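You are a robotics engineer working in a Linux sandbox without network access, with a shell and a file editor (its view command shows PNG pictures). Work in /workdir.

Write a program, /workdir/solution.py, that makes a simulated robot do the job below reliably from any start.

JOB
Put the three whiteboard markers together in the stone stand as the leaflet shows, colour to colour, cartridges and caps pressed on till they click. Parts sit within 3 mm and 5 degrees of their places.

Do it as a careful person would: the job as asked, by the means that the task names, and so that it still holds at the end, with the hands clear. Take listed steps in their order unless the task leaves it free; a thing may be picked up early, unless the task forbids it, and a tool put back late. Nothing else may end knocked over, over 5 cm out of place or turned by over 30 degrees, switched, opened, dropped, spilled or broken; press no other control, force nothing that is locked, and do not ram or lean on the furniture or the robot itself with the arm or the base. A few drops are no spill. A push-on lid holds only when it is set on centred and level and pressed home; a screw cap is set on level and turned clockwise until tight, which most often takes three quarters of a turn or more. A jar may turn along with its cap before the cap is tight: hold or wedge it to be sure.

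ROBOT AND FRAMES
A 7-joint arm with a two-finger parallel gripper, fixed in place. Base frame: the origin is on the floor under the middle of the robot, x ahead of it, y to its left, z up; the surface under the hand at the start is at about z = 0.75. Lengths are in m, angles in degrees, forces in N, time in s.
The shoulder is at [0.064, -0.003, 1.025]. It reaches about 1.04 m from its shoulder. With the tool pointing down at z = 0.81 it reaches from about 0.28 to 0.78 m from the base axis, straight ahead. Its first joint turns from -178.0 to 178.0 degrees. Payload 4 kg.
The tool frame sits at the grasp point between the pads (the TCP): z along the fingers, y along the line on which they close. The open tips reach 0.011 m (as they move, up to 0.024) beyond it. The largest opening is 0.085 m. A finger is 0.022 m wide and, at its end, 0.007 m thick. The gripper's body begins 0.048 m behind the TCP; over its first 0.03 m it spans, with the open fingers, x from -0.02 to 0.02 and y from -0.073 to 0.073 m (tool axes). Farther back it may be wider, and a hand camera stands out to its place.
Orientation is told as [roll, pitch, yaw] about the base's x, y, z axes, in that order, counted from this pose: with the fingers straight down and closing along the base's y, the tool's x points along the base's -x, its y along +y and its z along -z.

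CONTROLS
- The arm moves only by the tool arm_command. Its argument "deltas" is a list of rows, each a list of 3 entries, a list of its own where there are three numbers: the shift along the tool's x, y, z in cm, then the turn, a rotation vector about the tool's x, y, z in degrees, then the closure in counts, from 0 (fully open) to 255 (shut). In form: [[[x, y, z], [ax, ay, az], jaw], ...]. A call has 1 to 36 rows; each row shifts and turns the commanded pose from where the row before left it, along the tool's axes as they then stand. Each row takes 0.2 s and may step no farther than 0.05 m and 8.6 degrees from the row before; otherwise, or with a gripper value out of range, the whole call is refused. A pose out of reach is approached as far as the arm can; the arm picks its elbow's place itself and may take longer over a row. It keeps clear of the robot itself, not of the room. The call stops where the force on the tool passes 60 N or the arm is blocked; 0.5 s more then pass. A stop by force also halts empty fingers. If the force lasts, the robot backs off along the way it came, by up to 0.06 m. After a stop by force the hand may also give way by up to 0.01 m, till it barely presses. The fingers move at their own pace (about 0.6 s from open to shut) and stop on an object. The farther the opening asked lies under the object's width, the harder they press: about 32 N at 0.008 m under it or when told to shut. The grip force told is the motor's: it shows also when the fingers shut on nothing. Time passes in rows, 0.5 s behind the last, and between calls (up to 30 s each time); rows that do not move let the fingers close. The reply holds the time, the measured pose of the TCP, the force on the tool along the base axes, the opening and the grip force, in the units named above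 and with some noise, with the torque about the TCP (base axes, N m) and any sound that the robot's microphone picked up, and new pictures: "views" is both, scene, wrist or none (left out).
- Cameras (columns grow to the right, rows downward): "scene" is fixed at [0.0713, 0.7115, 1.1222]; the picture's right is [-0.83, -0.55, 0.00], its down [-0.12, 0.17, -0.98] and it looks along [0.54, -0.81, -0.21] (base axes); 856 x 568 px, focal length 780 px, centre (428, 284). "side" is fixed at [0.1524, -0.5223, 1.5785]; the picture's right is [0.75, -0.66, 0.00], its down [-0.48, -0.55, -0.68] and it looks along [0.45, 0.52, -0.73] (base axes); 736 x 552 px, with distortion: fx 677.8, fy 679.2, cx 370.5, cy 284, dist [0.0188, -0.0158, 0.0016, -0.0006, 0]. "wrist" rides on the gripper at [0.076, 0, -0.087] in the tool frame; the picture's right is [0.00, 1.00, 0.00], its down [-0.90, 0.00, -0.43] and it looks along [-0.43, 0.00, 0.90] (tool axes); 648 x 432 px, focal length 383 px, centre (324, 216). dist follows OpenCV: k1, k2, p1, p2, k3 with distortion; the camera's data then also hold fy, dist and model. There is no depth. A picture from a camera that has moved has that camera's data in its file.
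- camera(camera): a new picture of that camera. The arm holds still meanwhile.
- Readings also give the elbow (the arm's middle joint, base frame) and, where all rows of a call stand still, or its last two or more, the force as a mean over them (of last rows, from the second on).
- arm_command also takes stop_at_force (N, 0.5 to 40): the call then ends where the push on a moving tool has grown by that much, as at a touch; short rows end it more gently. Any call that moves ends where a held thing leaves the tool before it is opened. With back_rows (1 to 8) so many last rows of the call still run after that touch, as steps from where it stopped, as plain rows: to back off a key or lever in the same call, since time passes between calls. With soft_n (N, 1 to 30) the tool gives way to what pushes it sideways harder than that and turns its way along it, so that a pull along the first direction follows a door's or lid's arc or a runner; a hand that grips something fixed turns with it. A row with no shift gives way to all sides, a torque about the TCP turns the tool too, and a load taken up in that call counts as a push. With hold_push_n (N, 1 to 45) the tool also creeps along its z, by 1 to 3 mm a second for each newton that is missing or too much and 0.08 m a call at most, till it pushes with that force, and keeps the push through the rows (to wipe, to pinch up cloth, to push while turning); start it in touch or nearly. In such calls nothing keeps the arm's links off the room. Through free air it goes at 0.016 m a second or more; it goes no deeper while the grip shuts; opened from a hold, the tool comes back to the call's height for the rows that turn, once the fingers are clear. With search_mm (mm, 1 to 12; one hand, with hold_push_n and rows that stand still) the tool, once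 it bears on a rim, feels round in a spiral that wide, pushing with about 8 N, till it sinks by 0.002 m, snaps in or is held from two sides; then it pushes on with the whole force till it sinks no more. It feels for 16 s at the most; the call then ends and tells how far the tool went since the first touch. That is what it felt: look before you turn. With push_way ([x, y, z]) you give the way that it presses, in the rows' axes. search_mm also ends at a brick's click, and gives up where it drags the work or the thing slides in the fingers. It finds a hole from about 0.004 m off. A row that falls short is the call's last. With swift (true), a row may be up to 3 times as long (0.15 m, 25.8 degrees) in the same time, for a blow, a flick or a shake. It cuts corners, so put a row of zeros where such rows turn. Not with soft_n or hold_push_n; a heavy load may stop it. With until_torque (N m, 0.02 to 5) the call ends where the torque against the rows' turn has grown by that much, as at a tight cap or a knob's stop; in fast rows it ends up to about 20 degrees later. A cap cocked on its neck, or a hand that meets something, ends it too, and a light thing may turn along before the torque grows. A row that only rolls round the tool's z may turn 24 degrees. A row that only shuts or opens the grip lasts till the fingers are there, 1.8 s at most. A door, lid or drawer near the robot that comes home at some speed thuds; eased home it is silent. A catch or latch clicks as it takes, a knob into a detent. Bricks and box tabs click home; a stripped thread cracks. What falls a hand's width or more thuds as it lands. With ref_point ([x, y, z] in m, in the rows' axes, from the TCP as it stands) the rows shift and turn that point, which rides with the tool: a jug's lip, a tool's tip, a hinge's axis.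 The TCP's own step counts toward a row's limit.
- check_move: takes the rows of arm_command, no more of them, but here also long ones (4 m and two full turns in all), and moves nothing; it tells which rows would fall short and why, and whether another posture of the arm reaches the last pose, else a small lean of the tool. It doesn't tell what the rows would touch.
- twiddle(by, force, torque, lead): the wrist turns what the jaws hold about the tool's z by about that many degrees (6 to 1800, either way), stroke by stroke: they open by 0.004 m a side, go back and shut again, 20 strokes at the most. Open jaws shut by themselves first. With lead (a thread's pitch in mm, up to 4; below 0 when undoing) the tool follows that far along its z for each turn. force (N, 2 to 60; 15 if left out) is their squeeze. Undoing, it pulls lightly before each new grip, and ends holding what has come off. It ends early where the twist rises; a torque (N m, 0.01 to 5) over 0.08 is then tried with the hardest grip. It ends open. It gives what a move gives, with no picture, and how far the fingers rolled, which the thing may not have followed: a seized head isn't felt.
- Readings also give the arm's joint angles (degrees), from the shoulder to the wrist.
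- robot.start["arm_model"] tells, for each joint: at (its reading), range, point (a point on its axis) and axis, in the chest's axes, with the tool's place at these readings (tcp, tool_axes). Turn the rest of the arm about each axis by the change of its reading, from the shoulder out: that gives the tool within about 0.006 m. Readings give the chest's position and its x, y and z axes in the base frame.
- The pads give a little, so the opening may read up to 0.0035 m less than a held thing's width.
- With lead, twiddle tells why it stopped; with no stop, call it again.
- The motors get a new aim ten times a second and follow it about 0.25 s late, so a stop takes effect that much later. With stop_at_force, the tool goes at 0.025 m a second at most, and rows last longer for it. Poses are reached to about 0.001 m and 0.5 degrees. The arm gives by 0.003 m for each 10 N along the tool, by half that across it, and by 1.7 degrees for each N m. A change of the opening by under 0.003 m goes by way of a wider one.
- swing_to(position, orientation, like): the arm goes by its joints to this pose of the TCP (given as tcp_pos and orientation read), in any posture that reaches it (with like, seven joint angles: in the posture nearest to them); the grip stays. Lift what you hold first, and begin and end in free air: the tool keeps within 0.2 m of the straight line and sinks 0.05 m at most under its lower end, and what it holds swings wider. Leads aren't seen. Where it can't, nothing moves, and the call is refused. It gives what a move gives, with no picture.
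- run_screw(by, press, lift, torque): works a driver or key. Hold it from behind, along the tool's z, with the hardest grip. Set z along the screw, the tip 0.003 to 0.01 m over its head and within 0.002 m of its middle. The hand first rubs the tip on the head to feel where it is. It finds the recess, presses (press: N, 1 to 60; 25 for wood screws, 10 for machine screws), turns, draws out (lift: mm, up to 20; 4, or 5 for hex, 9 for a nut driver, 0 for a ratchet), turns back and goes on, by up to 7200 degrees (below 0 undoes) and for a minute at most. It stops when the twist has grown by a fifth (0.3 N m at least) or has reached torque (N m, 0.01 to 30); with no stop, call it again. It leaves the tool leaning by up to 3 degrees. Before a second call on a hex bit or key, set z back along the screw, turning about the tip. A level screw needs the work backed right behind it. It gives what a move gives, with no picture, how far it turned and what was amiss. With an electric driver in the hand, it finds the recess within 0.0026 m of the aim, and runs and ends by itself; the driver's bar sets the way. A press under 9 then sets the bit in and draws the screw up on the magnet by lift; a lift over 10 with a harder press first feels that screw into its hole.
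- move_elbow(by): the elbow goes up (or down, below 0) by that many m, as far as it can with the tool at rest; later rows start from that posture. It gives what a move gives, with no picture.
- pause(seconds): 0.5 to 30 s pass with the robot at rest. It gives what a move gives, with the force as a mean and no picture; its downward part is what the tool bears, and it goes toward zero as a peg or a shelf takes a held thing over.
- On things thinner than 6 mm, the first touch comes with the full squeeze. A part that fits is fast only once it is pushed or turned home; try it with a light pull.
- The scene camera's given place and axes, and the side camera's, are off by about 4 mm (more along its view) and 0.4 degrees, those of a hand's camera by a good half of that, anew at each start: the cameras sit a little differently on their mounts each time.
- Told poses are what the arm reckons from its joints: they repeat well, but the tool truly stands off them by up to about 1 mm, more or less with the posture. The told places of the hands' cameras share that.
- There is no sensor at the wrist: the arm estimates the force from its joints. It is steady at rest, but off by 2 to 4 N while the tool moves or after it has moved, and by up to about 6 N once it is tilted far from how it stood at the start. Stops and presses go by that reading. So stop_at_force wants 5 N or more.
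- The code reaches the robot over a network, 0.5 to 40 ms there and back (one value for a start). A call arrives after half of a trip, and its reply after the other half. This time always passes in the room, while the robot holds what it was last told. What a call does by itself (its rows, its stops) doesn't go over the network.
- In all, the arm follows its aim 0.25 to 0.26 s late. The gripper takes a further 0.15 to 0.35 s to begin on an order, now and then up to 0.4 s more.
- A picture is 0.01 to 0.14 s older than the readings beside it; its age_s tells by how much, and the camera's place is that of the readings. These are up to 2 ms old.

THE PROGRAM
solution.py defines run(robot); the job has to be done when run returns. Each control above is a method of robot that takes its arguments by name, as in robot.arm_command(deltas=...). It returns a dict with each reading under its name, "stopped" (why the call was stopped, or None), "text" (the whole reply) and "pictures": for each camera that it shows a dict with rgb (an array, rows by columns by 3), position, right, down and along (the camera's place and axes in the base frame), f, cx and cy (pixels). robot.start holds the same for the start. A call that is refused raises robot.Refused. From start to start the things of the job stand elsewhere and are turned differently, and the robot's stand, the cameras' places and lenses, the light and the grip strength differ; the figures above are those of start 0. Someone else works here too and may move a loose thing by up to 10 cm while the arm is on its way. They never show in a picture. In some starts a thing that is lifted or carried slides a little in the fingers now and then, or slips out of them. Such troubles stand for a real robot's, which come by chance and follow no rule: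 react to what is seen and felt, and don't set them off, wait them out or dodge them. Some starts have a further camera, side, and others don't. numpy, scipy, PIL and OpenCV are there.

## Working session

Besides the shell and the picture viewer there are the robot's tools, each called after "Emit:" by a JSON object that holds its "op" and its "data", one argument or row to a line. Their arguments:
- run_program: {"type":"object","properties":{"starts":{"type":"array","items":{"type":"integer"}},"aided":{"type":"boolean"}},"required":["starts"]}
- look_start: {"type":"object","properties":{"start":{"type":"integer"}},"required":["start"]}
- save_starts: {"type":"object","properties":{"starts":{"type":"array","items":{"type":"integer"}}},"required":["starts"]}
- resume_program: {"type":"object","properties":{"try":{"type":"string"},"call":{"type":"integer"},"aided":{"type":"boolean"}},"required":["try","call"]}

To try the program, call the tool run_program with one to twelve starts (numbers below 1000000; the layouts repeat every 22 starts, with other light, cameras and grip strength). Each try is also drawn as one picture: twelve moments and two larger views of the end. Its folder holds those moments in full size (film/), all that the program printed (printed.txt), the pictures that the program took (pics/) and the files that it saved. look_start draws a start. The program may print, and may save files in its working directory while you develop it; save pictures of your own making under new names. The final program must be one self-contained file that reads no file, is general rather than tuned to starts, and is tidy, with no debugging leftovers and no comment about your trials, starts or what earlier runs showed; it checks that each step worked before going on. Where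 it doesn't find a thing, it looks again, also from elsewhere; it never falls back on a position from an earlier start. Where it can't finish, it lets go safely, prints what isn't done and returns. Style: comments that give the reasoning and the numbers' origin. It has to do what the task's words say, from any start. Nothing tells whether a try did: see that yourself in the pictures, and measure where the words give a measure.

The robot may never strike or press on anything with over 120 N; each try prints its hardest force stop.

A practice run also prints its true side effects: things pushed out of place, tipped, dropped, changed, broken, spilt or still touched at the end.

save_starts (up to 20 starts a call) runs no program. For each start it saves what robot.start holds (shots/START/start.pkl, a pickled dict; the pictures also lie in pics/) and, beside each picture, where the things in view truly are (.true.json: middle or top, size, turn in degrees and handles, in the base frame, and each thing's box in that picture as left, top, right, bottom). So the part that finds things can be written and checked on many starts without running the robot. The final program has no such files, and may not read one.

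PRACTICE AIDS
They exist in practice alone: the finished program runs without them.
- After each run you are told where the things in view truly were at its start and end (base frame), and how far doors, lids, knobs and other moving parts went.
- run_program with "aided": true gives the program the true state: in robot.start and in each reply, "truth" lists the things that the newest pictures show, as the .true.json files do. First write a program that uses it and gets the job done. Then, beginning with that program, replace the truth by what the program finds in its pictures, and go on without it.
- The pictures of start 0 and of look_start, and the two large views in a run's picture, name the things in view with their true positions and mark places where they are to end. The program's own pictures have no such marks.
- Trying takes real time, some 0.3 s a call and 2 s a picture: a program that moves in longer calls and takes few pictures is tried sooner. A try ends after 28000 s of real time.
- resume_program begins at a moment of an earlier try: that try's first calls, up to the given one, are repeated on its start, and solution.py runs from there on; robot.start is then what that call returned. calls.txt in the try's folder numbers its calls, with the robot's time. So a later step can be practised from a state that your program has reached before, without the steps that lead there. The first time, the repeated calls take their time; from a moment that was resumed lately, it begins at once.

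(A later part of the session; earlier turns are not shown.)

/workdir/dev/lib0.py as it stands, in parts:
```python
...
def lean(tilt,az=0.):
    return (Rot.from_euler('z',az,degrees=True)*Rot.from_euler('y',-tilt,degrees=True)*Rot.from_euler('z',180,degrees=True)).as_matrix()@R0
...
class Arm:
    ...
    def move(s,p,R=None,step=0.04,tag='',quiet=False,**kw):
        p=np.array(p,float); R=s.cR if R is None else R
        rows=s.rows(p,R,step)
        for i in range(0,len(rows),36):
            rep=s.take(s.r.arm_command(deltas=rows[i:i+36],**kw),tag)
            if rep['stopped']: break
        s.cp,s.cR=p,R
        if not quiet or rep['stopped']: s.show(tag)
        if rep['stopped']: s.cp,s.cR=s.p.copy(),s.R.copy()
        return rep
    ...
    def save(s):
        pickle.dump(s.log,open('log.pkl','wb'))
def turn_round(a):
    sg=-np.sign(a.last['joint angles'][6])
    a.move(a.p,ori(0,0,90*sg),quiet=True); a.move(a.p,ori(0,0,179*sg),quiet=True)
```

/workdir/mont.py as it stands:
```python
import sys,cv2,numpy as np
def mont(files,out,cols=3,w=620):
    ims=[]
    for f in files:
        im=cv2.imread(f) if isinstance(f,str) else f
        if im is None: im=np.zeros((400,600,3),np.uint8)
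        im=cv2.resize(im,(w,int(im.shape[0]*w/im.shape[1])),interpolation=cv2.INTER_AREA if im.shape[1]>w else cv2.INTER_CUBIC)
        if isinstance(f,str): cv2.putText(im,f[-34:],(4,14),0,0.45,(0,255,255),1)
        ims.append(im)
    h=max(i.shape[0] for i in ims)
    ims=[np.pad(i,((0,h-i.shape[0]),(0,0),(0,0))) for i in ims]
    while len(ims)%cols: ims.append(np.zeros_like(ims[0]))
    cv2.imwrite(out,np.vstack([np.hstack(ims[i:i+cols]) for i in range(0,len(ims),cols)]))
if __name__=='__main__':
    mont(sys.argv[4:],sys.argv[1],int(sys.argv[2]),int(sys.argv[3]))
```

```bash
cd /workdir
cat > dev/e4.py <<'E'
def run(robot):
    a=Arm(robot)
    try: go(a,robot)
    finally: a.save()
def go(a,robot):
    T={}
    def upd(tag=''):
        for t in a.log[-1][1].get('truth',[]):
            n=t['name']
            if n in T and n!=held[0] and (np.linalg.norm(np.array(T[n]['centre'])-t['centre'])>0.003): print('  MOVED',tag,n,T[n]['centre'],'->',t['centre'],t.get('tilt'),'tcp',a.p, a.last['time_s'])
            T[n]=t
    held=[None]
    L=lean(25)
    def G(x,y,z,R=L): return np.array([x,y,z])-0.005*R[:,2]
    def mv(p,R=None,**kw):
        r=a.move(p,R,quiet=True,**kw); upd()
        h=[l for l in r['text'].split('\n') if l.startswith('heard')]
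        if h: print('   ',h)
        return r
    def pic(tag): a.pic(tag=tag); upd()
    def inhand(n,tag):
        t=T[n]; print('   ',tag,'rel mm',np.round((np.array(t['centre'])-a.p)*1000),'tilt',t['tilt'],'gap',a.last['finger_gap'],a.last['grasp_force'])
        return np.array(t['centre'])-a.p
    upd()
    mv([a.p[0],a.p[1],1.10]); turn_round(a)
    mv([0.55,0,1.10],L); pic('find')
    S=np.array(T['stone marker stand']['centre'])
    for dy in (0.17,-0.03,-0.24):
        mv([S[0]-0.10,S[1]+dy,1.03]); pic('survey')
    holes={'black':S[:2]+[0,0.06],'red':S[:2],'blue':S[:2]+[0,-0.06]}
    for kind,gz,seat,top in (('marker barrel',0.074,0.769,0.801),('ink cartridge',0.106,0.783,0.863),('ribbed cap',0.036,0.867,0.900)):
        for col in ('black','red','blue'):
            n=col+' '+kind; print(n); ok=False
            for k in range(3):
                c=T[n]['centre']; a.jaw=0
                mv([a.cp[0],a.cp[1],max(a.cp[2],0.95)])
                mv(G(c[0],c[1]+0.0,0.95)-[0.02,0,0]); pic('near '+n); c=T[n]['centre']
                if T[n]['tilt']>5: 
                    print('   lying',T[n]); mv(G(c[0],c[1],0.85)-[0.02,0,0]); pic('lying '+n); break
                a.jaw=150
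                mv(G(c[0],c[1],0.95))
                mv(G(c[0],c[1],T[n]['foot_top_z'][1]+0.035)); pic('over '+n)
                if np.linalg.norm(np.array(T[n]['centre'])-c)<0.003: ok=True;break
            if not ok: continue
            z=T[n]['foot_top_z'][0]+gz
            r=mv(G(c[0],c[1],z),stop_at_force=6,step=0.01)
            if r['stopped']: print('   bumped'); continue
            held[0]=n; a.jaw=255; mv(a.cp); mv(a.cp); r0=inhand(n,'gripped'); pic('gripped '+n)
            mv(a.cp+[0,0,0.04],step=0.01); inhand(n,'lifted'); 
            up=max(top+0.015,0.915 if 'cap' in n else 0.89)+gz
            mv([a.cp[0],a.cp[1],up]); inhand(n,'high')
            h=holes[col]; mv(G(h[0],h[1],up)); inhand(n,'across')
            mv(G(h[0],h[1],top+gz+0.015)); pic('held '+n); r1=inhand(n,'held')
            if np.linalg.norm(r1-r0)>0.0025: a.pic('scene',tag='slip'); a.pic('side'); pic('slip')
            if a.last['finger_gap']>0.005:
                mv(a.cp+np.r_[h-np.array(T[n]['centre'][:2]),0])
                mv(a.cp-[0,0,top-seat+0.025],stop_at_force=7,step=0.005); inhand(n,'in')
            a.jaw=150; mv(a.cp); mv(a.cp); mv([a.cp[0],a.cp[1],0.96]); pic('done '+n); held[0]=None
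            print('    end',T[n]['centre'],T[n]['tilt'])
E
sed -i "s/if not quiet or rep\['stopped'\]: s.show(tag)/if not quiet or (rep['stopped'] and 'as much as was asked' not in rep['stopped']): s.show(tag)/" dev/lib0.py
cat dev/lib0.py dev/e4.py > solution.py
```

```text
(no output)
```

Emit:
{"op": "run_program", "data": {
  "starts": [1,2,3,6,7,8],
  "aided": true
}}

```text
start 1: the program ran to its end; ended at 219 s after 200 calls; force stops 0; side effects: none; picture: runs/008_start1/film.png
truly, at the start (base frame, m): black marker barrel middle [0.58, 0.195, 0.806], turned -90.0 degrees; red marker barrel middle [0.58, 0.14, 0.806], turned -90.0 degrees; blue marker barrel middle [0.58, 0.25, 0.806], turned -90.0 degrees; black ink cartridge middle [0.64, -0.29, 0.817], turned -90.0 degrees; black ribbed cap middle [0.693, -0.314, 0.781], turned -16.0 degrees; red ink cartridge middle [0.64, -0.18, 0.817], turned -90.0 degrees; red ribbed cap middle [0.728, -0.135, 0.781], turned 123.0 degrees; blue ink cartridge middle [0.64, -0.235, 0.817], turned -90.0 degrees; blue ribbed cap middle [0.501, -0.076, 0.781], turned -156.0 degrees; wooden bead middle [0.5, 0.351, 0.771], turned -65.0 degrees; wooden bead middle [0.515, 0.344, 0.771], turned -40.0 degrees; wooden bead middle [0.529, 0.337, 0.771], turned -14.0 degrees; wooden bead middle [0.486, 0.358, 0.771], turned -90.0 degrees; wooden bead middle [0.543, 0.33, 0.771], turned 10.0 degrees; wooden bead middle [0.509, 0.364, 0.771], turned 60.0 degrees; wooden bead middle [0.523, 0.357, 0.771], turned 85.0 degrees
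truly, at the end (base frame, m): black marker barrel middle [0.601, 0.039, 0.816], turned -90.0 degrees; red marker barrel middle [0.6, -0.021, 0.816], turned -63.0 degrees; blue marker barrel middle [0.601, -0.08, 0.816], turned -90.0 degrees; black ink cartridge middle [0.601, 0.039, 0.842], turned -90.0 degrees; black ribbed cap middle [0.601, 0.039, 0.889], turned -16.0 degrees; red ink cartridge middle [0.6, -0.021, 0.842], turned -90.0 degrees; red ribbed cap middle [0.6, -0.021, 0.889], turned 123.0 degrees; blue ink cartridge middle [0.601, -0.08, 0.842], turned -90.0 degrees; blue ribbed cap middle [0.601, -0.08, 0.889], turned -164.0 degrees; stone marker stand middle [0.6, -0.02, 0.78], turned -90.0 degrees; marker work board middle [0.6, -0.02, 0.768], turned -90.0 degrees; marker leaflet middle [0.852, -0.01, 0.883], turned -90.0 degrees; paper drawer middle [0.389, -0.198, 0.649], slid to 0.0 (shut 0.0, open 0.3); scribble pad middle [0.545, -0.45, 0.754], turned -98.0 degrees; binder clip lever middle [0.876, -0.355, 0.761], turned to -0.0 degrees (shut 0.0, open 38.0); binder clip middle [0.869, -0.353, 0.754], turned -102.0 degrees
truly, parts that move: paper drawer slides from 0 (shut) to 300 (open) mm: 0 at the start, 0 to 0 on the way, 0 at the end; binder clip lever turns from 0 (shut) to 38 (open) degrees: -0 at the start, -0 to -0 on the way, -0 at the end
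-> [0.529, 0.337, 0.771] 0 tcp [ 0.5962 -0.0205  0.9601] 198.7
  MOVED  wooden bead [0.529, 0.337, 0.771] -> [0.551, 0.343, 0.771] 0 tcp [ 0.5962 -0.0205  0.9601] 198.7
    end [0.6, -0.021, 0.889] 0
blue ribbed cap
  MOVED  wooden bead [0.551, 0.343, 0.771] -> [0.543, 0.33, 0.771] 0 tcp [ 0.5964 -0.0205  0.9597] 199.9
  MOVED  wooden bead [0.543, 0.33, 0.771] -> [0.529, 0.337, 0.771] 0 tcp [ 0.5964 -0.0205  0.9597] 199.9
  MOVED  wooden bead [0.529, 0.337, 0.771] -> [0.551, 0.343, 0.771] 0 tcp [ 0.5964 -0.0205  0.9597] 199.9
  MOVED  wooden bead [0.551, 0.343, 0.771] -> [0.543, 0.33, 0.771] 0 tcp [ 0.4982 -0.0754  0.9551] 202.7
  MOVED  wooden bead [0.543, 0.33, 0.771] -> [0.529, 0.337, 0.771] 0 tcp [ 0.498  -0.0752  0.8421] 203.8
  MOVED  wooden bead [0.529, 0.337, 0.771] -> [0.543, 0.33, 0.771] 0 tcp [ 0.498  -0.0752  0.8421] 203.8
  MOVED  wooden bead [0.543, 0.33, 0.771] -> [0.529, 0.337, 0.771] 0 tcp [ 0.498  -0.0752  0.8421] 203.8
  MOVED  wooden bead [0.529, 0.337, 0.771] -> [0.543, 0.33, 0.771] 0 tcp [ 0.4982 -0.0755  0.8   ] 206.1
  MOVED  wooden bead [0.543, 0.33, 0.771] -> [0.529, 0.337, 0.771] 0 tcp [ 0.4982 -0.0755  0.8   ] 206.1
  MOVED  wooden bead [0.529, 0.337, 0.771] -> [0.543, 0.33, 0.771] 0 tcp [ 0.4981 -0.0755  0.7999] 207.2
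  MOVED  wooden bead [0.543, 0.33, 0.771] -> [0.529, 0.337, 0.771] 0 tcp [ 0.4981 -0.0755  0.7999] 207.2
  MOVED  wooden bead [0.529, 0.337, 0.771] -> [0.543, 0.33, 0.771] 0 tcp [ 0.4981 -0.0755  0.7999] 207.9
  MOVED  wooden bead [0.543, 0.33, 0.771] -> [0.529, 0.337, 0.771] 0 tcp [ 0.4981 -0.0755  0.7999] 207.9
    gripped rel mm [  3.  -1. -19.] tilt 0 gap 0.0185 40.8
  MOVED  wooden bead [0.529, 0.337, 0.771] -> [0.543, 0.33, 0.771] 0 tcp [ 0.4981 -0.0755  0.7999] 207.9
  MOVED  wooden bead [0.543, 0.33, 0.771] -> [0.529, 0.337, 0.771] 0 tcp [ 0.4981 -0.0755  0.7999] 207.9
  MOVED  wooden bead [0.529, 0.337, 0.771] -> [0.543, 0.33, 0.771] 0 tcp [ 0.498  -0.0754  0.8397] 209.5
  MOVED  wooden bead [0.543, 0.33, 0.771] -> [0.529, 0.337, 0.771] 0 tcp [ 0.498  -0.0754  0.8397] 209.5
    lifted rel mm [  3.   0. -19.] tilt 0 gap 0.0179 40.5
  MOVED  wooden bead [0.529, 0.337, 0.771] -> [0.543, 0.33, 0.771] 0 tcp [ 0.4981 -0.0759  0.9506] 210.7
    high rel mm [  3.  -0. -19.] tilt 0 gap 0.0179 41.1
    across rel mm [  3.   0. -21.] tilt 2 gap 0.0179 41.0
    held rel mm [  3.   0. -21.] tilt 2 gap 0.0179 40.6
    ['heard: snap']
    in rel mm [  3.  -0. -20.] tilt 2 gap 0.0179 40.9
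    end [0.601, -0.08, 0.889] 0

start 2: the program ran to its end; ended at 203 s after 184 calls; force stops 0; side effects: none; picture: runs/008_start2/film.png
truly, at the start (base frame, m): black marker barrel middle [0.73, 0.145, 0.806], turned -90.0 degrees; red marker barrel middle [0.73, 0.09, 0.806], turned -90.0 degrees; blue marker barrel middle [0.73, 0.2, 0.806], turned -90.0 degrees; black ink cartridge middle [0.79, -0.34, 0.817], turned -90.0 degrees; black ribbed cap middle [0.648, -0.151, 0.781], turned -141.0 degrees; red ink cartridge middle [0.79, -0.23, 0.817], turned -90.0 degrees; red ribbed cap middle [0.579, 0.024, 0.759], turned -109.0 degrees; blue ink cartridge middle [0.79, -0.285, 0.817], turned -90.0 degrees; blue ribbed cap middle [0.766, 0.079, 0.781], turned 140.0 degrees
truly, at the end (base frame, m): black marker barrel middle [0.75, -0.01, 0.816], turned -90.0 degrees; red marker barrel middle [0.749, -0.07, 0.816], turned -90.0 degrees; blue marker barrel middle [0.749, -0.13, 0.816], turned -78.0 degrees; black ink cartridge middle [0.75, -0.01, 0.842], turned -90.0 degrees; black ribbed cap middle [0.751, -0.01, 0.89], turned -150.0 degrees; red ink cartridge middle [0.749, -0.07, 0.842], turned -90.0 degrees; red ribbed cap middle [0.579, 0.024, 0.759], turned -109.0 degrees; blue ink cartridge middle [0.749, -0.13, 0.842], turned -90.0 degrees; blue ribbed cap middle [0.75, -0.13, 0.89], turned 139.0 degrees; stone marker stand middle [0.75, -0.07, 0.78], turned -90.0 degrees; marker work board middle [0.75, -0.07, 0.768], turned -90.0 degrees; marker leaflet middle [1.002, -0.06, 0.883], turned -90.0 degrees; paper drawer middle [0.539, -0.248, 0.649], slid to 0.0 (shut 0.0, open 0.3); scribble pad middle [0.695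, -0.5, 0.754], turned -98.0 degrees; binder clip lever middle [1.026, -0.405, 0.761], turned to -0.0 degrees (shut 0.0, open 38.0); binder clip middle [1.019, -0.403, 0.754], turned -102.0 degrees
truly, parts that move: paper drawer slides from 0 (shut) to 300 (open) mm: 0 at the start, 0 to 0 on the way, 0 at the end; binder clip lever turns from 0 (shut) to 38 (open) degrees: -0 at the start, -0 to -0 on the way, -0 at the end
 0.287, 0.771] -> [0.688, 0.3, 0.771] 0 tcp [0.7626 0.0799 0.7982] 190.8
  MOVED  wooden bead [0.688, 0.3, 0.771] -> [0.707, 0.307, 0.771] 0 tcp [0.7626 0.0799 0.7982] 190.8
  MOVED  wooden bead [0.707, 0.307, 0.771] -> [0.693, 0.28, 0.771] 0 tcp [0.7626 0.0799 0.7983] 191.5
  MOVED  wooden bead [0.693, 0.28, 0.771] -> [0.701, 0.293, 0.771] 0 tcp [0.7626 0.0799 0.7983] 191.5
  MOVED  wooden bead [0.701, 0.293, 0.771] -> [0.679, 0.287, 0.771] 0 tcp [0.7626 0.0799 0.7983] 191.5
  MOVED  wooden bead [0.679, 0.287, 0.771] -> [0.688, 0.3, 0.771] 0 tcp [0.7626 0.0799 0.7983] 191.5
  MOVED  wooden bead [0.688, 0.3, 0.771] -> [0.707, 0.307, 0.771] 0 tcp [0.7626 0.0799 0.7983] 191.5
    gripped rel mm [  3.  -1. -17.] tilt 1 gap 0.0179 22.9
  MOVED  wooden bead [0.707, 0.307, 0.771] -> [0.693, 0.28, 0.771] 0 tcp [0.7626 0.0799 0.7983] 191.5
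  MOVED  wooden bead [0.693, 0.28, 0.771] -> [0.701, 0.293, 0.771] 0 tcp [0.7626 0.0799 0.7983] 191.5
  MOVED  wooden bead [0.701, 0.293, 0.771] -> [0.679, 0.287, 0.771] 0 tcp [0.7626 0.0799 0.7983] 191.5
  MOVED  wooden bead [0.679, 0.287, 0.771] -> [0.688, 0.3, 0.771] 0 tcp [0.7626 0.0799 0.7983] 191.5
  MOVED  wooden bead [0.688, 0.3, 0.771] -> [0.707, 0.307, 0.771] 0 tcp [0.7626 0.0799 0.7983] 191.5
  MOVED  wooden bead [0.707, 0.307, 0.771] -> [0.693, 0.28, 0.771] 0 tcp [0.7628 0.0791 0.838 ] 193.0
  MOVED  wooden bead [0.693, 0.28, 0.771] -> [0.701, 0.293, 0.771] 0 tcp [0.7628 0.0791 0.838 ] 193.0
  MOVED  wooden bead [0.701, 0.293, 0.771] -> [0.679, 0.287, 0.771] 0 tcp [0.7628 0.0791 0.838 ] 193.0
  MOVED  wooden bead [0.679, 0.287, 0.771] -> [0.688, 0.3, 0.771] 0 tcp [0.7628 0.0791 0.838 ] 193.0
  MOVED  wooden bead [0.688, 0.3, 0.771] -> [0.707, 0.307, 0.771] 0 tcp [0.7628 0.0791 0.838 ] 193.0
    lifted rel mm [  3.  -0. -17.] tilt 1 gap 0.0179 23.1
  MOVED  wooden bead [0.707, 0.307, 0.771] -> [0.693, 0.28, 0.771] 0 tcp [0.7634 0.0798 0.9494] 194.1
  MOVED  wooden bead [0.693, 0.28, 0.771] -> [0.701, 0.293, 0.771] 0 tcp [0.7634 0.0798 0.9494] 194.1
  MOVED  wooden bead [0.701, 0.293, 0.771] -> [0.679, 0.287, 0.771] 0 tcp [0.7634 0.0798 0.9494] 194.1
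  MOVED  wooden bead [0.679, 0.287, 0.771] -> [0.688, 0.3, 0.771] 0 tcp [0.7634 0.0798 0.9494] 194.1
    high rel mm [  4.   0. -17.] tilt 1 gap 0.0179 22.6
    across rel mm [  4.  -0. -17.] tilt 1 gap 0.0179 22.7
    held rel mm [  3.  -1. -17.] tilt 1 gap 0.0179 22.3
    in rel mm [  3.   0. -17.] tilt 1 gap 0.0179 22.6
    ['heard: snap']
    end [0.75, -0.13, 0.89] 0

start 3: the program ran to its end; ended at 195 s after 170 calls; force stops 0; side effects: none; picture: runs/008_start3/film.png
truly, at the start (base frame, m): black marker barrel middle [0.63, 0.195, 0.806], turned -90.0 degrees; red marker barrel middle [0.63, 0.14, 0.806], turned -90.0 degrees; blue marker barrel middle [0.63, 0.25, 0.806], turned -90.0 degrees; black ink cartridge middle [0.69, -0.29, 0.817], turned -90.0 degrees; black ribbed cap middle [0.514, -0.363, 0.759], turned 168.0 degrees; red ink cartridge middle [0.69, -0.18, 0.817], turned -90.0 degrees; red ribbed cap middle [0.737, -0.019, 0.781], turned 64.0 degrees; blue ink cartridge middle [0.69, -0.235, 0.817], turned -90.0 degrees; blue ribbed cap middle [0.649, -0.24, 0.781], turned 31.0 degrees; wooden bead middle [0.55, 0.351, 0.771], turned -65.0 degrees; wooden bead middle [0.536, 0.358, 0.771], turned -90.0 degrees; wooden bead middle [0.565, 0.344, 0.771], turned -40.0 degrees; wooden bead middle [0.579, 0.337, 0.771], turned -14.0 degrees; wooden bead middle [0.593, 0.33, 0.771], turned 10.0 degrees; wooden bead middle [0.559, 0.364, 0.771], turned 60.0 degrees; wooden bead middle [0.545, 0.371, 0.771], turned 35.0 degrees
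truly, at the end (base frame, m): black marker barrel middle [0.649, 0.039, 0.816], turned -90.0 degrees; red marker barrel middle [0.65, -0.02, 0.816], turned -103.0 degrees; blue marker barrel middle [0.649, -0.081, 0.816], turned -90.0 degrees; black ink cartridge middle [0.649, 0.039, 0.842], turned -90.0 degrees; black ribbed cap middle [0.514, -0.363, 0.759], turned 168.0 degrees; red ink cartridge middle [0.65, -0.02, 0.842], turned -72.0 degrees; red ribbed cap middle [0.737, -0.019, 0.781], turned 64.0 degrees; blue ink cartridge middle [0.649, -0.081, 0.842], turned -90.0 degrees; blue ribbed cap middle [0.649, -0.081, 0.889], turned 31.0 degrees; stone marker stand middle [0.65, -0.02, 0.78], turned -90.0 degrees; marker work board middle [0.65, -0.02, 0.768], turned -90.0 degrees; marker leaflet middle [0.902, -0.01, 0.883], turned -90.0 degrees; paper drawer middle [0.439, -0.198, 0.649], slid to 0.0 (shut 0.0, open 0.3); scribble pad middle [0.595, -0.45, 0.754], turned -98.0 degrees; binder clip middle [0.919, -0.353, 0.754], turned -102.0 degrees
truly, parts that move: paper drawer slides from 0 (shut) to 300 (open) mm: 0 at the start, 0 to 0 on the way, 0 at the end
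[  3.   1. -52.] tilt 0 gap 0.0137 30.8
    held rel mm [  2.   1. -52.] tilt 0 gap 0.0137 31.2
  MOVED  wooden bead [0.601, 0.343, 0.771] -> [0.593, 0.33, 0.771] 0 tcp [ 0.6487 -0.0806  0.8932] 155.6
    ['heard: snap']
    in rel mm [  2.   1. -51.] tilt 1 gap 0.0137 30.8
    end [0.649, -0.08, 0.842] 0
black ribbed cap
   lying {'name': 'black ribbed cap', 'centre': [0.514, -0.363, 0.759], 'size': [0.019, 0.019, 0.044], 'yaw': 168.0, 'tilt': 91, 'foot_top_z': [0.747, 0.771]}
red ribbed cap
  MOVED  bottle cap [1.04, 0.171, 0.975] -> [1.027, 0.246, 0.963] 0 tcp [ 0.7142 -0.0193  0.9529] 168.8
  MOVED  bottle cap [1.027, 0.246, 0.963] -> [1.04, 0.171, 0.975] 0 tcp [ 0.7142 -0.0193  0.9529] 168.8
  MOVED  bottle cap [1.04, 0.171, 0.975] -> [1.027, 0.246, 0.963] 0 tcp [ 0.7142 -0.0193  0.9529] 168.8
  MOVED  bottle cap [1.027, 0.246, 0.963] -> [1.04, 0.171, 0.975] 0 tcp [ 0.7343 -0.0194  0.9537] 170.1
  MOVED  bottle cap [1.04, 0.171, 0.975] -> [1.027, 0.246, 0.963] 0 tcp [ 0.7343 -0.0194  0.9537] 170.1
  MOVED  bottle cap [1.027, 0.246, 0.963] -> [1.04, 0.171, 0.975] 0 tcp [ 0.7347 -0.0195  0.8411] 171.2
  MOVED  wooden bead [0.593, 0.33, 0.771] -> [0.601, 0.343, 0.771] 0 tcp [ 0.7347 -0.0195  0.8411] 171.2
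  MOVED  wooden bead [0.601, 0.343, 0.771] -> [0.593, 0.33, 0.771] 0 tcp [ 0.7347 -0.0195  0.8411] 171.2
  MOVED  wooden bead [0.593, 0.33, 0.771] -> [0.601, 0.343, 0.771] 0 tcp [ 0.7347 -0.0195  0.8411] 171.2
  MOVED  red ink cartridge [0.649, -0.02, 0.842] -> [0.646, -0.02, 0.842] 5 tcp [ 0.7357 -0.0197  0.8207] 173.2
  MOVED  wooden bead [0.601, 0.343, 0.771] -> [0.593, 0.33, 0.771] 0 tcp [ 0.7357 -0.0197  0.8207] 173.2
  MOVED  wooden bead [0.593, 0.33, 0.771] -> [0.601, 0.343, 0.771] 0 tcp [ 0.7357 -0.0197  0.8207] 173.2
   bumped
blue ribbed cap
  MOVED  red ink cartridge [0.646, -0.02, 0.842] -> [0.651, -0.02, 0.842] 0 tcp [ 0.7332 -0.0191  0.9492] 175.0
  MOVED  bottle cap [1.04, 0.171, 0.975] -> [1.027, 0.246, 0.963] 0 tcp [ 0.7332 -0.0191  0.9492] 175.0
    gripped rel mm [  3.   0. -17.] tilt 0 gap 0.0185 30.8
    lifted rel mm [  3.   0. -17.] tilt 0 gap 0.0185 30.7
    high rel mm [  3.   0. -18.] tilt 0 gap 0.0185 31.1
    across rel mm [  3.   1. -18.] tilt 0 gap 0.0185 30.7
    held rel mm [  3.   1. -17.] tilt 0 gap 0.0185 30.5
  MOVED  wooden bead [0.601, 0.343, 0.771] -> [0.593, 0.33, 0.771] 0 tcp [ 0.6487 -0.0808  0.9065] 192.4
    ['heard: snap']
    in rel mm [  2.   1. -17.] tilt 0 gap 0.0185 30.8
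    end [0.649, -0.081, 0.889] 0

start 6: the program ran to its end; ended at 228 s after 200 calls; force stops 0; side effects: none; picture: runs/008_start6/film.png
truly, at the start (base frame, m): black marker barrel middle [0.63, 0.245, 0.806], turned -90.0 degrees; red marker barrel middle [0.63, 0.19, 0.806], turned -90.0 degrees; blue marker barrel middle [0.63, 0.3, 0.806], turned -90.0 degrees; black ink cartridge middle [0.69, -0.24, 0.817], turned -90.0 degrees; black ribbed cap middle [0.724, -0.121, 0.781], turned -82.0 degrees; red ink cartridge middle [0.69, -0.13, 0.817], turned -90.0 degrees; red ribbed cap middle [0.466, -0.049, 0.772], turned -42.0 degrees; blue ink cartridge middle [0.69, -0.185, 0.817], turned -90.0 degrees; blue ribbed cap middle [0.486, -0.234, 0.772], turned 151.0 degrees; scribble pad middle [0.595, -0.4, 0.754], turned -98.0 degrees; paper drawer middle [0.439, -0.148, 0.649], slid to 0.0 (shut 0.0, open 0.3); stone marker stand middle [0.65, 0.03, 0.78], turned -90.0 degrees
truly, at the end (base frame, m): black marker barrel middle [0.651, 0.09, 0.816], turned -89.0 degrees; red marker barrel middle [0.65, 0.03, 0.816], turned -90.0 degrees; blue marker barrel middle [0.651, -0.03, 0.816], turned -90.0 degrees; black ink cartridge middle [0.651, 0.09, 0.842], turned -89.0 degrees; black ribbed cap middle [0.651, 0.09, 0.889], turned -80.0 degrees; red ink cartridge middle [0.65, 0.03, 0.842], turned -90.0 degrees; red ribbed cap middle [0.65, 0.03, 0.89], turned -43.0 degrees; blue ink cartridge middle [0.651, -0.03, 0.842], turned -90.0 degrees; blue ribbed cap middle [0.651, -0.03, 0.889], turned 151.0 degrees; stone marker stand middle [0.65, 0.03, 0.78], turned -90.0 degrees; marker work board middle [0.65, 0.03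, 0.768], turned -90.0 degrees; marker leaflet middle [0.902, 0.04, 0.883], turned -90.0 degrees; paper drawer middle [0.439, -0.148, 0.649], slid to 0.0 (shut 0.0, open 0.3); scribble pad middle [0.595, -0.4, 0.754], turned -98.0 degrees; binder clip middle [0.919, -0.303, 0.754], turned -102.0 degrees
truly, parts that move: paper drawer slides from 0 (shut) to 300 (open) mm: 0 at the start, 0 to 0 on the way, 0 at the end
0.771] 0 tcp [0.6472 0.0304 0.9566] 198.7
  MOVED  wooden bead [0.601, 0.393, 0.771] -> [0.593, 0.38, 0.771] 0 tcp [0.6489 0.0305 0.909 ] 201.7
  MOVED  wooden bead [0.593, 0.38, 0.771] -> [0.579, 0.387, 0.771] 0 tcp [0.6489 0.0305 0.909 ] 201.7
  MOVED  wooden bead [0.579, 0.387, 0.771] -> [0.601, 0.393, 0.771] 0 tcp [0.6489 0.0305 0.909 ] 201.7
    ['heard: snap']
    in rel mm [  3.  -1. -19.] tilt 0 gap 0.018 38.2
  MOVED  wooden bead [0.601, 0.393, 0.771] -> [0.593, 0.38, 0.771] 0 tcp [0.6476 0.0302 0.9078] 203.0
  MOVED  wooden bead [0.593, 0.38, 0.771] -> [0.579, 0.387, 0.771] 0 tcp [0.6476 0.0302 0.9078] 203.0
  MOVED  wooden bead [0.579, 0.387, 0.771] -> [0.601, 0.393, 0.771] 0 tcp [0.6476 0.0302 0.9078] 203.0
  MOVED  wooden bead [0.601, 0.393, 0.771] -> [0.593, 0.38, 0.771] 0 tcp [0.6476 0.0302 0.908 ] 203.8
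  MOVED  wooden bead [0.593, 0.38, 0.771] -> [0.579, 0.387, 0.771] 0 tcp [0.6476 0.0302 0.908 ] 203.8
  MOVED  wooden bead [0.579, 0.387, 0.771] -> [0.601, 0.393, 0.771] 0 tcp [0.6476 0.0302 0.908 ] 203.8
  MOVED  wooden bead [0.601, 0.393, 0.771] -> [0.593, 0.38, 0.771] 0 tcp [0.6484 0.0305 0.9594] 204.7
  MOVED  wooden bead [0.593, 0.38, 0.771] -> [0.579, 0.387, 0.771] 0 tcp [0.6484 0.0305 0.9594] 204.7
  MOVED  wooden bead [0.579, 0.387, 0.771] -> [0.601, 0.393, 0.771] 0 tcp [0.6484 0.0305 0.9594] 204.7
  MOVED  wooden bead [0.601, 0.393, 0.771] -> [0.593, 0.38, 0.771] 0 tcp [0.6484 0.0305 0.9594] 204.7
  MOVED  wooden bead [0.593, 0.38, 0.771] -> [0.579, 0.387, 0.771] 0 tcp [0.6484 0.0305 0.9594] 204.7
  MOVED  wooden bead [0.579, 0.387, 0.771] -> [0.601, 0.393, 0.771] 0 tcp [0.6484 0.0305 0.9594] 204.7
    end [0.65, 0.03, 0.89] 0
blue ribbed cap
  MOVED  wooden bead [0.601, 0.393, 0.771] -> [0.593, 0.38, 0.771] 0 tcp [0.6485 0.0306 0.9598] 206.3
  MOVED  wooden bead [0.593, 0.38, 0.771] -> [0.579, 0.387, 0.771] 0 tcp [0.6485 0.0306 0.9598] 206.3
  MOVED  wooden bead [0.579, 0.387, 0.771] -> [0.601, 0.393, 0.771] 0 tcp [0.6485 0.0306 0.9598] 206.3
    gripped rel mm [  4.  -0. -19.] tilt 1 gap 0.0184 37.7
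    lifted rel mm [  5.  -0. -19.] tilt 0 gap 0.0184 37.5
    high rel mm [  5.   0. -19.] tilt 0 gap 0.0184 37.4
    across rel mm [  5.  -1. -19.] tilt 0 gap 0.0184 37.4
    held rel mm [  4.  -1. -19.] tilt 0 gap 0.0184 37.9
  MOVED  wooden bead [0.601, 0.393, 0.771] -> [0.593, 0.38, 0.771] 0 tcp [ 0.6463 -0.0296  0.9082] 225.3
    ['heard: snap']
    in rel mm [  5.  -1. -19.] tilt 0 gap 0.0184 37.8
    end [0.651, -0.03, 0.889] 0

start 7: the program ran to its end; ended at 209 s after 184 calls; force stops 0; side effects: none; picture: runs/008_start7/film.png
truly, at the start (base frame, m): black marker barrel middle [0.58, 0.245, 0.806], turned -90.0 degrees; red marker barrel middle [0.58, 0.19, 0.806], turned -90.0 degrees; blue marker barrel middle [0.58, 0.3, 0.806], turned -90.0 degrees; black ink cartridge middle [0.64, -0.24, 0.817], turned -90.0 degrees; black ribbed cap middle [0.728, -0.329, 0.772], turned -94.0 degrees; red ink cartridge middle [0.64, -0.13, 0.817], turned -90.0 degrees; red ribbed cap middle [0.426, 0.057, 0.759], turned -89.0 degrees; blue ink cartridge middle [0.64, -0.185, 0.817], turned -90.0 degrees; blue ribbed cap middle [0.716, 0.107, 0.781], turned -126.0 degrees; stone marker stand middle [0.6, 0.03, 0.78], turned -90.0 degrees; marker work board middle [0.6, 0.03, 0.768], turned -90.0 degrees; wooden bead middle [0.543, 0.38, 0.771], turned 10.0 degrees; wooden bead middle [0.529, 0.387, 0.771], turned -14.0 degrees; wooden bead middle [0.515, 0.394, 0.771], turned -40.0 degrees; wooden bead middle [0.5, 0.401, 0.771], turned -65.0 degrees; wooden bead middle [0.486, 0.408, 0.771], turned -90.0 degrees
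truly, at the end (base frame, m): black marker barrel middle [0.6, 0.089, 0.816], turned -90.0 degrees; red marker barrel middle [0.599, 0.03, 0.816], turned -90.0 degrees; blue marker barrel middle [0.601, -0.03, 0.816], turned -90.0 degrees; black ink cartridge middle [0.6, 0.089, 0.842], turned -90.0 degrees; black ribbed cap middle [0.6, 0.09, 0.89], turned -94.0 degrees; red ink cartridge middle [0.599, 0.03, 0.842], turned -90.0 degrees; red ribbed cap middle [0.426, 0.057, 0.759], turned -89.0 degrees; blue ink cartridge middle [0.601, -0.03, 0.842], turned -90.0 degrees; blue ribbed cap middle [0.601, -0.03, 0.889], turned -127.0 degrees; stone marker stand middle [0.6, 0.03, 0.78], turned -90.0 degrees; marker work board middle [0.6, 0.03, 0.768], turned -90.0 degrees; marker leaflet middle [0.852, 0.04, 0.883], turned -90.0 degrees; scribble pad middle [0.545, -0.4, 0.754], turned -98.0 degrees; binder clip lever middle [0.876, -0.305, 0.761], turned to -0.0 degrees (shut 0.0, open 38.0); binder clip middle [0.869, -0.303, 0.754], turned -102.0 degrees
truly, parts that move: case lid turns from 0 (shut) to 170 (open) degrees: -0 at the start, -0 to -0 on the way, -0 at the end; binder clip lever turns from 0 (shut) to 38 (open) degrees: -0 at the start, -0 to -0 on the way, -0 at the end
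771] -> [0.486, 0.408, 0.771] 0 tcp [0.4032 0.0571 0.8551] 186.7
  MOVED  wooden bead [0.486, 0.408, 0.771] -> [0.538, 0.4, 0.771] 0 tcp [0.4032 0.0571 0.8551] 186.7
  MOVED  wooden bead [0.538, 0.4, 0.771] -> [0.523, 0.407, 0.771] 0 tcp [0.4032 0.0571 0.8551] 186.7
  MOVED  wooden bead [0.523, 0.407, 0.771] -> [0.529, 0.387, 0.771] 0 tcp [0.4032 0.0571 0.8551] 186.7
  MOVED  wooden bead [0.529, 0.387, 0.771] -> [0.5, 0.401, 0.771] 0 tcp [0.4032 0.0571 0.8551] 186.7
  MOVED  wooden bead [0.5, 0.401, 0.771] -> [0.486, 0.408, 0.771] 0 tcp [0.4032 0.0571 0.8551] 186.7
  MOVED  wooden bead [0.486, 0.408, 0.771] -> [0.538, 0.4, 0.771] 0 tcp [0.4032 0.0571 0.8551] 186.7
  MOVED  wooden bead [0.538, 0.4, 0.771] -> [0.523, 0.407, 0.771] 0 tcp [0.4032 0.0571 0.8551] 186.7
blue ribbed cap
  MOVED  wooden bead [0.523, 0.407, 0.771] -> [0.529, 0.387, 0.771] 0 tcp [0.4031 0.0573 0.9507] 188.0
  MOVED  wooden bead [0.529, 0.387, 0.771] -> [0.5, 0.401, 0.771] 0 tcp [0.4031 0.0573 0.9507] 188.0
  MOVED  wooden bead [0.5, 0.401, 0.771] -> [0.486, 0.408, 0.771] 0 tcp [0.4031 0.0573 0.9507] 188.0
  MOVED  wooden bead [0.486, 0.408, 0.771] -> [0.538, 0.4, 0.771] 0 tcp [0.4031 0.0573 0.9507] 188.0
  MOVED  wooden bead [0.538, 0.4, 0.771] -> [0.523, 0.407, 0.771] 0 tcp [0.4031 0.0573 0.9507] 188.0
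  MOVED  bottle cap [0.99, 0.221, 0.975] -> [0.977, 0.296, 0.963] 0 tcp [0.6942 0.1058 0.9537] 190.1
  MOVED  wooden bead [0.523, 0.407, 0.771] -> [0.529, 0.387, 0.771] 0 tcp [0.6942 0.1058 0.9537] 190.1
  MOVED  bottle cap [0.977, 0.296, 0.963] -> [0.99, 0.221, 0.975] 0 tcp [0.6942 0.1058 0.9537] 190.1
  MOVED  bottle cap [0.99, 0.221, 0.975] -> [0.977, 0.296, 0.963] 0 tcp [0.6942 0.1058 0.9537] 190.1
  MOVED  bottle cap [0.977, 0.296, 0.963] -> [0.99, 0.221, 0.975] 0 tcp [0.7134 0.1057 0.9538] 191.7
  MOVED  bottle cap [0.99, 0.221, 0.975] -> [0.977, 0.296, 0.963] 0 tcp [0.7134 0.1057 0.9538] 191.7
  MOVED  bottle cap [0.977, 0.296, 0.963] -> [0.99, 0.221, 0.975] 0 tcp [0.7134 0.1063 0.841 ] 192.8
    gripped rel mm [  4.   1. -17.] tilt 1 gap 0.0184 41.9
    lifted rel mm [  3.  -0. -18.] tilt 1 gap 0.0184 41.7
  MOVED  bottle cap [0.99, 0.221, 0.975] -> [0.977, 0.296, 0.963] 0 tcp [0.7128 0.1063 0.9495] 199.9
    high rel mm [  3.  -0. -17.] tilt 1 gap 0.0184 41.6
    across rel mm [  3.  -0. -17.] tilt 1 gap 0.0184 41.6
    held rel mm [  3.  -0. -18.] tilt 1 gap 0.0184 41.6
    ['heard: snap']
    in rel mm [  4.   0. -17.] tilt 0 gap 0.0184 41.8
    end [0.601, -0.03, 0.889] 0

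start 8: the program ran to its end; ended at 209 s after 184 calls; force stops 0; side effects: none; picture: runs/008_start8/film.png
truly, at the start (base frame, m): black marker barrel middle [0.63, 0.245, 0.806], turned -90.0 degrees; red marker barrel middle [0.63, 0.19, 0.806], turned -90.0 degrees; blue marker barrel middle [0.63, 0.3, 0.806], turned -90.0 degrees; black ink cartridge middle [0.69, -0.24, 0.817], turned -90.0 degrees; black ribbed cap middle [0.573, -0.029, 0.781], turned 20.0 degrees; red ink cartridge middle [0.69, -0.13, 0.817], turned -90.0 degrees; red ribbed cap middle [0.618, -0.178, 0.781], turned -115.0 degrees; blue ink cartridge middle [0.69, -0.185, 0.817], turned -90.0 degrees; blue ribbed cap middle [0.574, -0.31, 0.764], turned 30.0 degrees; wooden bead middle [0.536, 0.408, 0.771], turned -90.0 degrees; wooden bead middle [0.55, 0.401, 0.771], turned -65.0 degrees; wooden bead middle [0.545, 0.421, 0.771], turned 35.0 degrees; wooden bead middle [0.565, 0.394, 0.771], turned -40.0 degrees; wooden bead middle [0.559, 0.414, 0.771], turned 60.0 degrees; wooden bead middle [0.579, 0.387, 0.771], turned -14.0 degrees; wooden bead middle [0.55, 0.435, 0.771], turned 160.0 degrees
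truly, at the end (base frame, m): black marker barrel middle [0.65, 0.09, 0.816], turned -90.0 degrees; red marker barrel middle [0.649, 0.03, 0.816], turned -90.0 degrees; blue marker barrel middle [0.65, -0.03, 0.816], turned -90.0 degrees; black ink cartridge middle [0.65, 0.09, 0.842], turned -90.0 degrees; black ribbed cap middle [0.65, 0.09, 0.89], turned 18.0 degrees; red ink cartridge middle [0.649, 0.03, 0.842], turned -90.0 degrees; red ribbed cap middle [0.649, 0.03, 0.889], turned -115.0 degrees; blue ink cartridge middle [0.65, -0.03, 0.842], turned -90.0 degrees; blue ribbed cap middle [0.575, -0.31, 0.764], turned 32.0 degrees; scribble pad middle [0.595, -0.4, 0.754], turned -98.0 degrees; paper drawer middle [0.439, -0.148, 0.649], slid to 0.0 (shut 0.0, open 0.3); stone marker stand middle [0.65, 0.03, 0.78], turned -90.0 degrees; marker work board middle [0.65, 0.03, 0.768], turned -90.0 degrees; binder clip middle [0.919, -0.303, 0.754], turned -102.0 degrees; binder clip lever middle [0.926, -0.305, 0.761], turned to -0.0 degrees (shut 0.0, open 38.0); pen cap middle [0.948, -0.383, 0.755], turned -88.0 degrees
truly, parts that move: paper drawer slides from 0 (shut) to 300 (open) mm: 0 at the start, 0 to 0 on the way, 0 at the end; binder clip lever turns from 0 (shut) to 38 (open) degrees: -0 at the start, -0 to -0 on the way, -0 at the end
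294 0.9544] 195.3
    held rel mm [  3.  -0. -18.] tilt 0 gap 0.0182 33.0
  MOVED  wooden bead [0.601, 0.393, 0.771] -> [0.593, 0.38, 0.771] 0 tcp [0.6469 0.03   0.9541] 196.1
  MOVED  wooden bead [0.593, 0.38, 0.771] -> [0.579, 0.387, 0.771] 0 tcp [0.6469 0.03   0.9541] 196.1
  MOVED  wooden bead [0.579, 0.387, 0.771] -> [0.601, 0.393, 0.771] 0 tcp [0.6469 0.03   0.9541] 196.1
  MOVED  wooden bead [0.601, 0.393, 0.771] -> [0.593, 0.38, 0.771] 0 tcp [0.6477 0.0304 0.9074] 199.2
  MOVED  wooden bead [0.593, 0.38, 0.771] -> [0.579, 0.387, 0.771] 0 tcp [0.6477 0.0304 0.9074] 199.2
  MOVED  wooden bead [0.579, 0.387, 0.771] -> [0.601, 0.393, 0.771] 0 tcp [0.6477 0.0304 0.9074] 199.2
    ['heard: snap']
    in rel mm [  3.  -0. -18.] tilt 0 gap 0.0182 33.1
  MOVED  wooden bead [0.601, 0.393, 0.771] -> [0.593, 0.38, 0.771] 0 tcp [0.6464 0.0301 0.9074] 200.3
  MOVED  wooden bead [0.593, 0.38, 0.771] -> [0.579, 0.387, 0.771] 0 tcp [0.6464 0.0301 0.9074] 200.3
  MOVED  wooden bead [0.579, 0.387, 0.771] -> [0.601, 0.393, 0.771] 0 tcp [0.6464 0.0301 0.9074] 200.3
  MOVED  wooden bead [0.601, 0.393, 0.771] -> [0.593, 0.38, 0.771] 0 tcp [0.6464 0.0301 0.9073] 201.1
  MOVED  wooden bead [0.593, 0.38, 0.771] -> [0.579, 0.387, 0.771] 0 tcp [0.6464 0.0301 0.9073] 201.1
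  MOVED  wooden bead [0.579, 0.387, 0.771] -> [0.601, 0.393, 0.771] 0 tcp [0.6464 0.0301 0.9073] 201.1
  MOVED  wooden bead [0.601, 0.393, 0.771] -> [0.593, 0.38, 0.771] 0 tcp [0.6467 0.03   0.9599] 202.0
  MOVED  wooden bead [0.593, 0.38, 0.771] -> [0.579, 0.387, 0.771] 0 tcp [0.6467 0.03   0.9599] 202.0
  MOVED  wooden bead [0.579, 0.387, 0.771] -> [0.601, 0.393, 0.771] 0 tcp [0.6467 0.03   0.9599] 202.0
  MOVED  wooden bead [0.601, 0.393, 0.771] -> [0.593, 0.38, 0.771] 0 tcp [0.6467 0.03   0.9599] 202.0
  MOVED  wooden bead [0.593, 0.38, 0.771] -> [0.579, 0.387, 0.771] 0 tcp [0.6467 0.03   0.9599] 202.0
  MOVED  wooden bead [0.579, 0.387, 0.771] -> [0.601, 0.393, 0.771] 0 tcp [0.6467 0.03   0.9599] 202.0
    end [0.649, 0.03, 0.889] 0
blue ribbed cap
  MOVED  wooden bead [0.601, 0.393, 0.771] -> [0.593, 0.38, 0.771] 0 tcp [0.646  0.0302 0.9605] 203.6
  MOVED  wooden bead [0.593, 0.38, 0.771] -> [0.579, 0.387, 0.771] 0 tcp [0.646  0.0302 0.9605] 203.6
  MOVED  wooden bead [0.579, 0.387, 0.771] -> [0.601, 0.393, 0.771] 0 tcp [0.646  0.0302 0.9605] 203.6
   lying {'name': 'blue ribbed cap', 'centre': [0.575, -0.31, 0.764], 'size': [0.019, 0.019, 0.044], 'yaw': 32.0, 'tilt': 78, 'foot_top_z': [0.748, 0.779]}
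```

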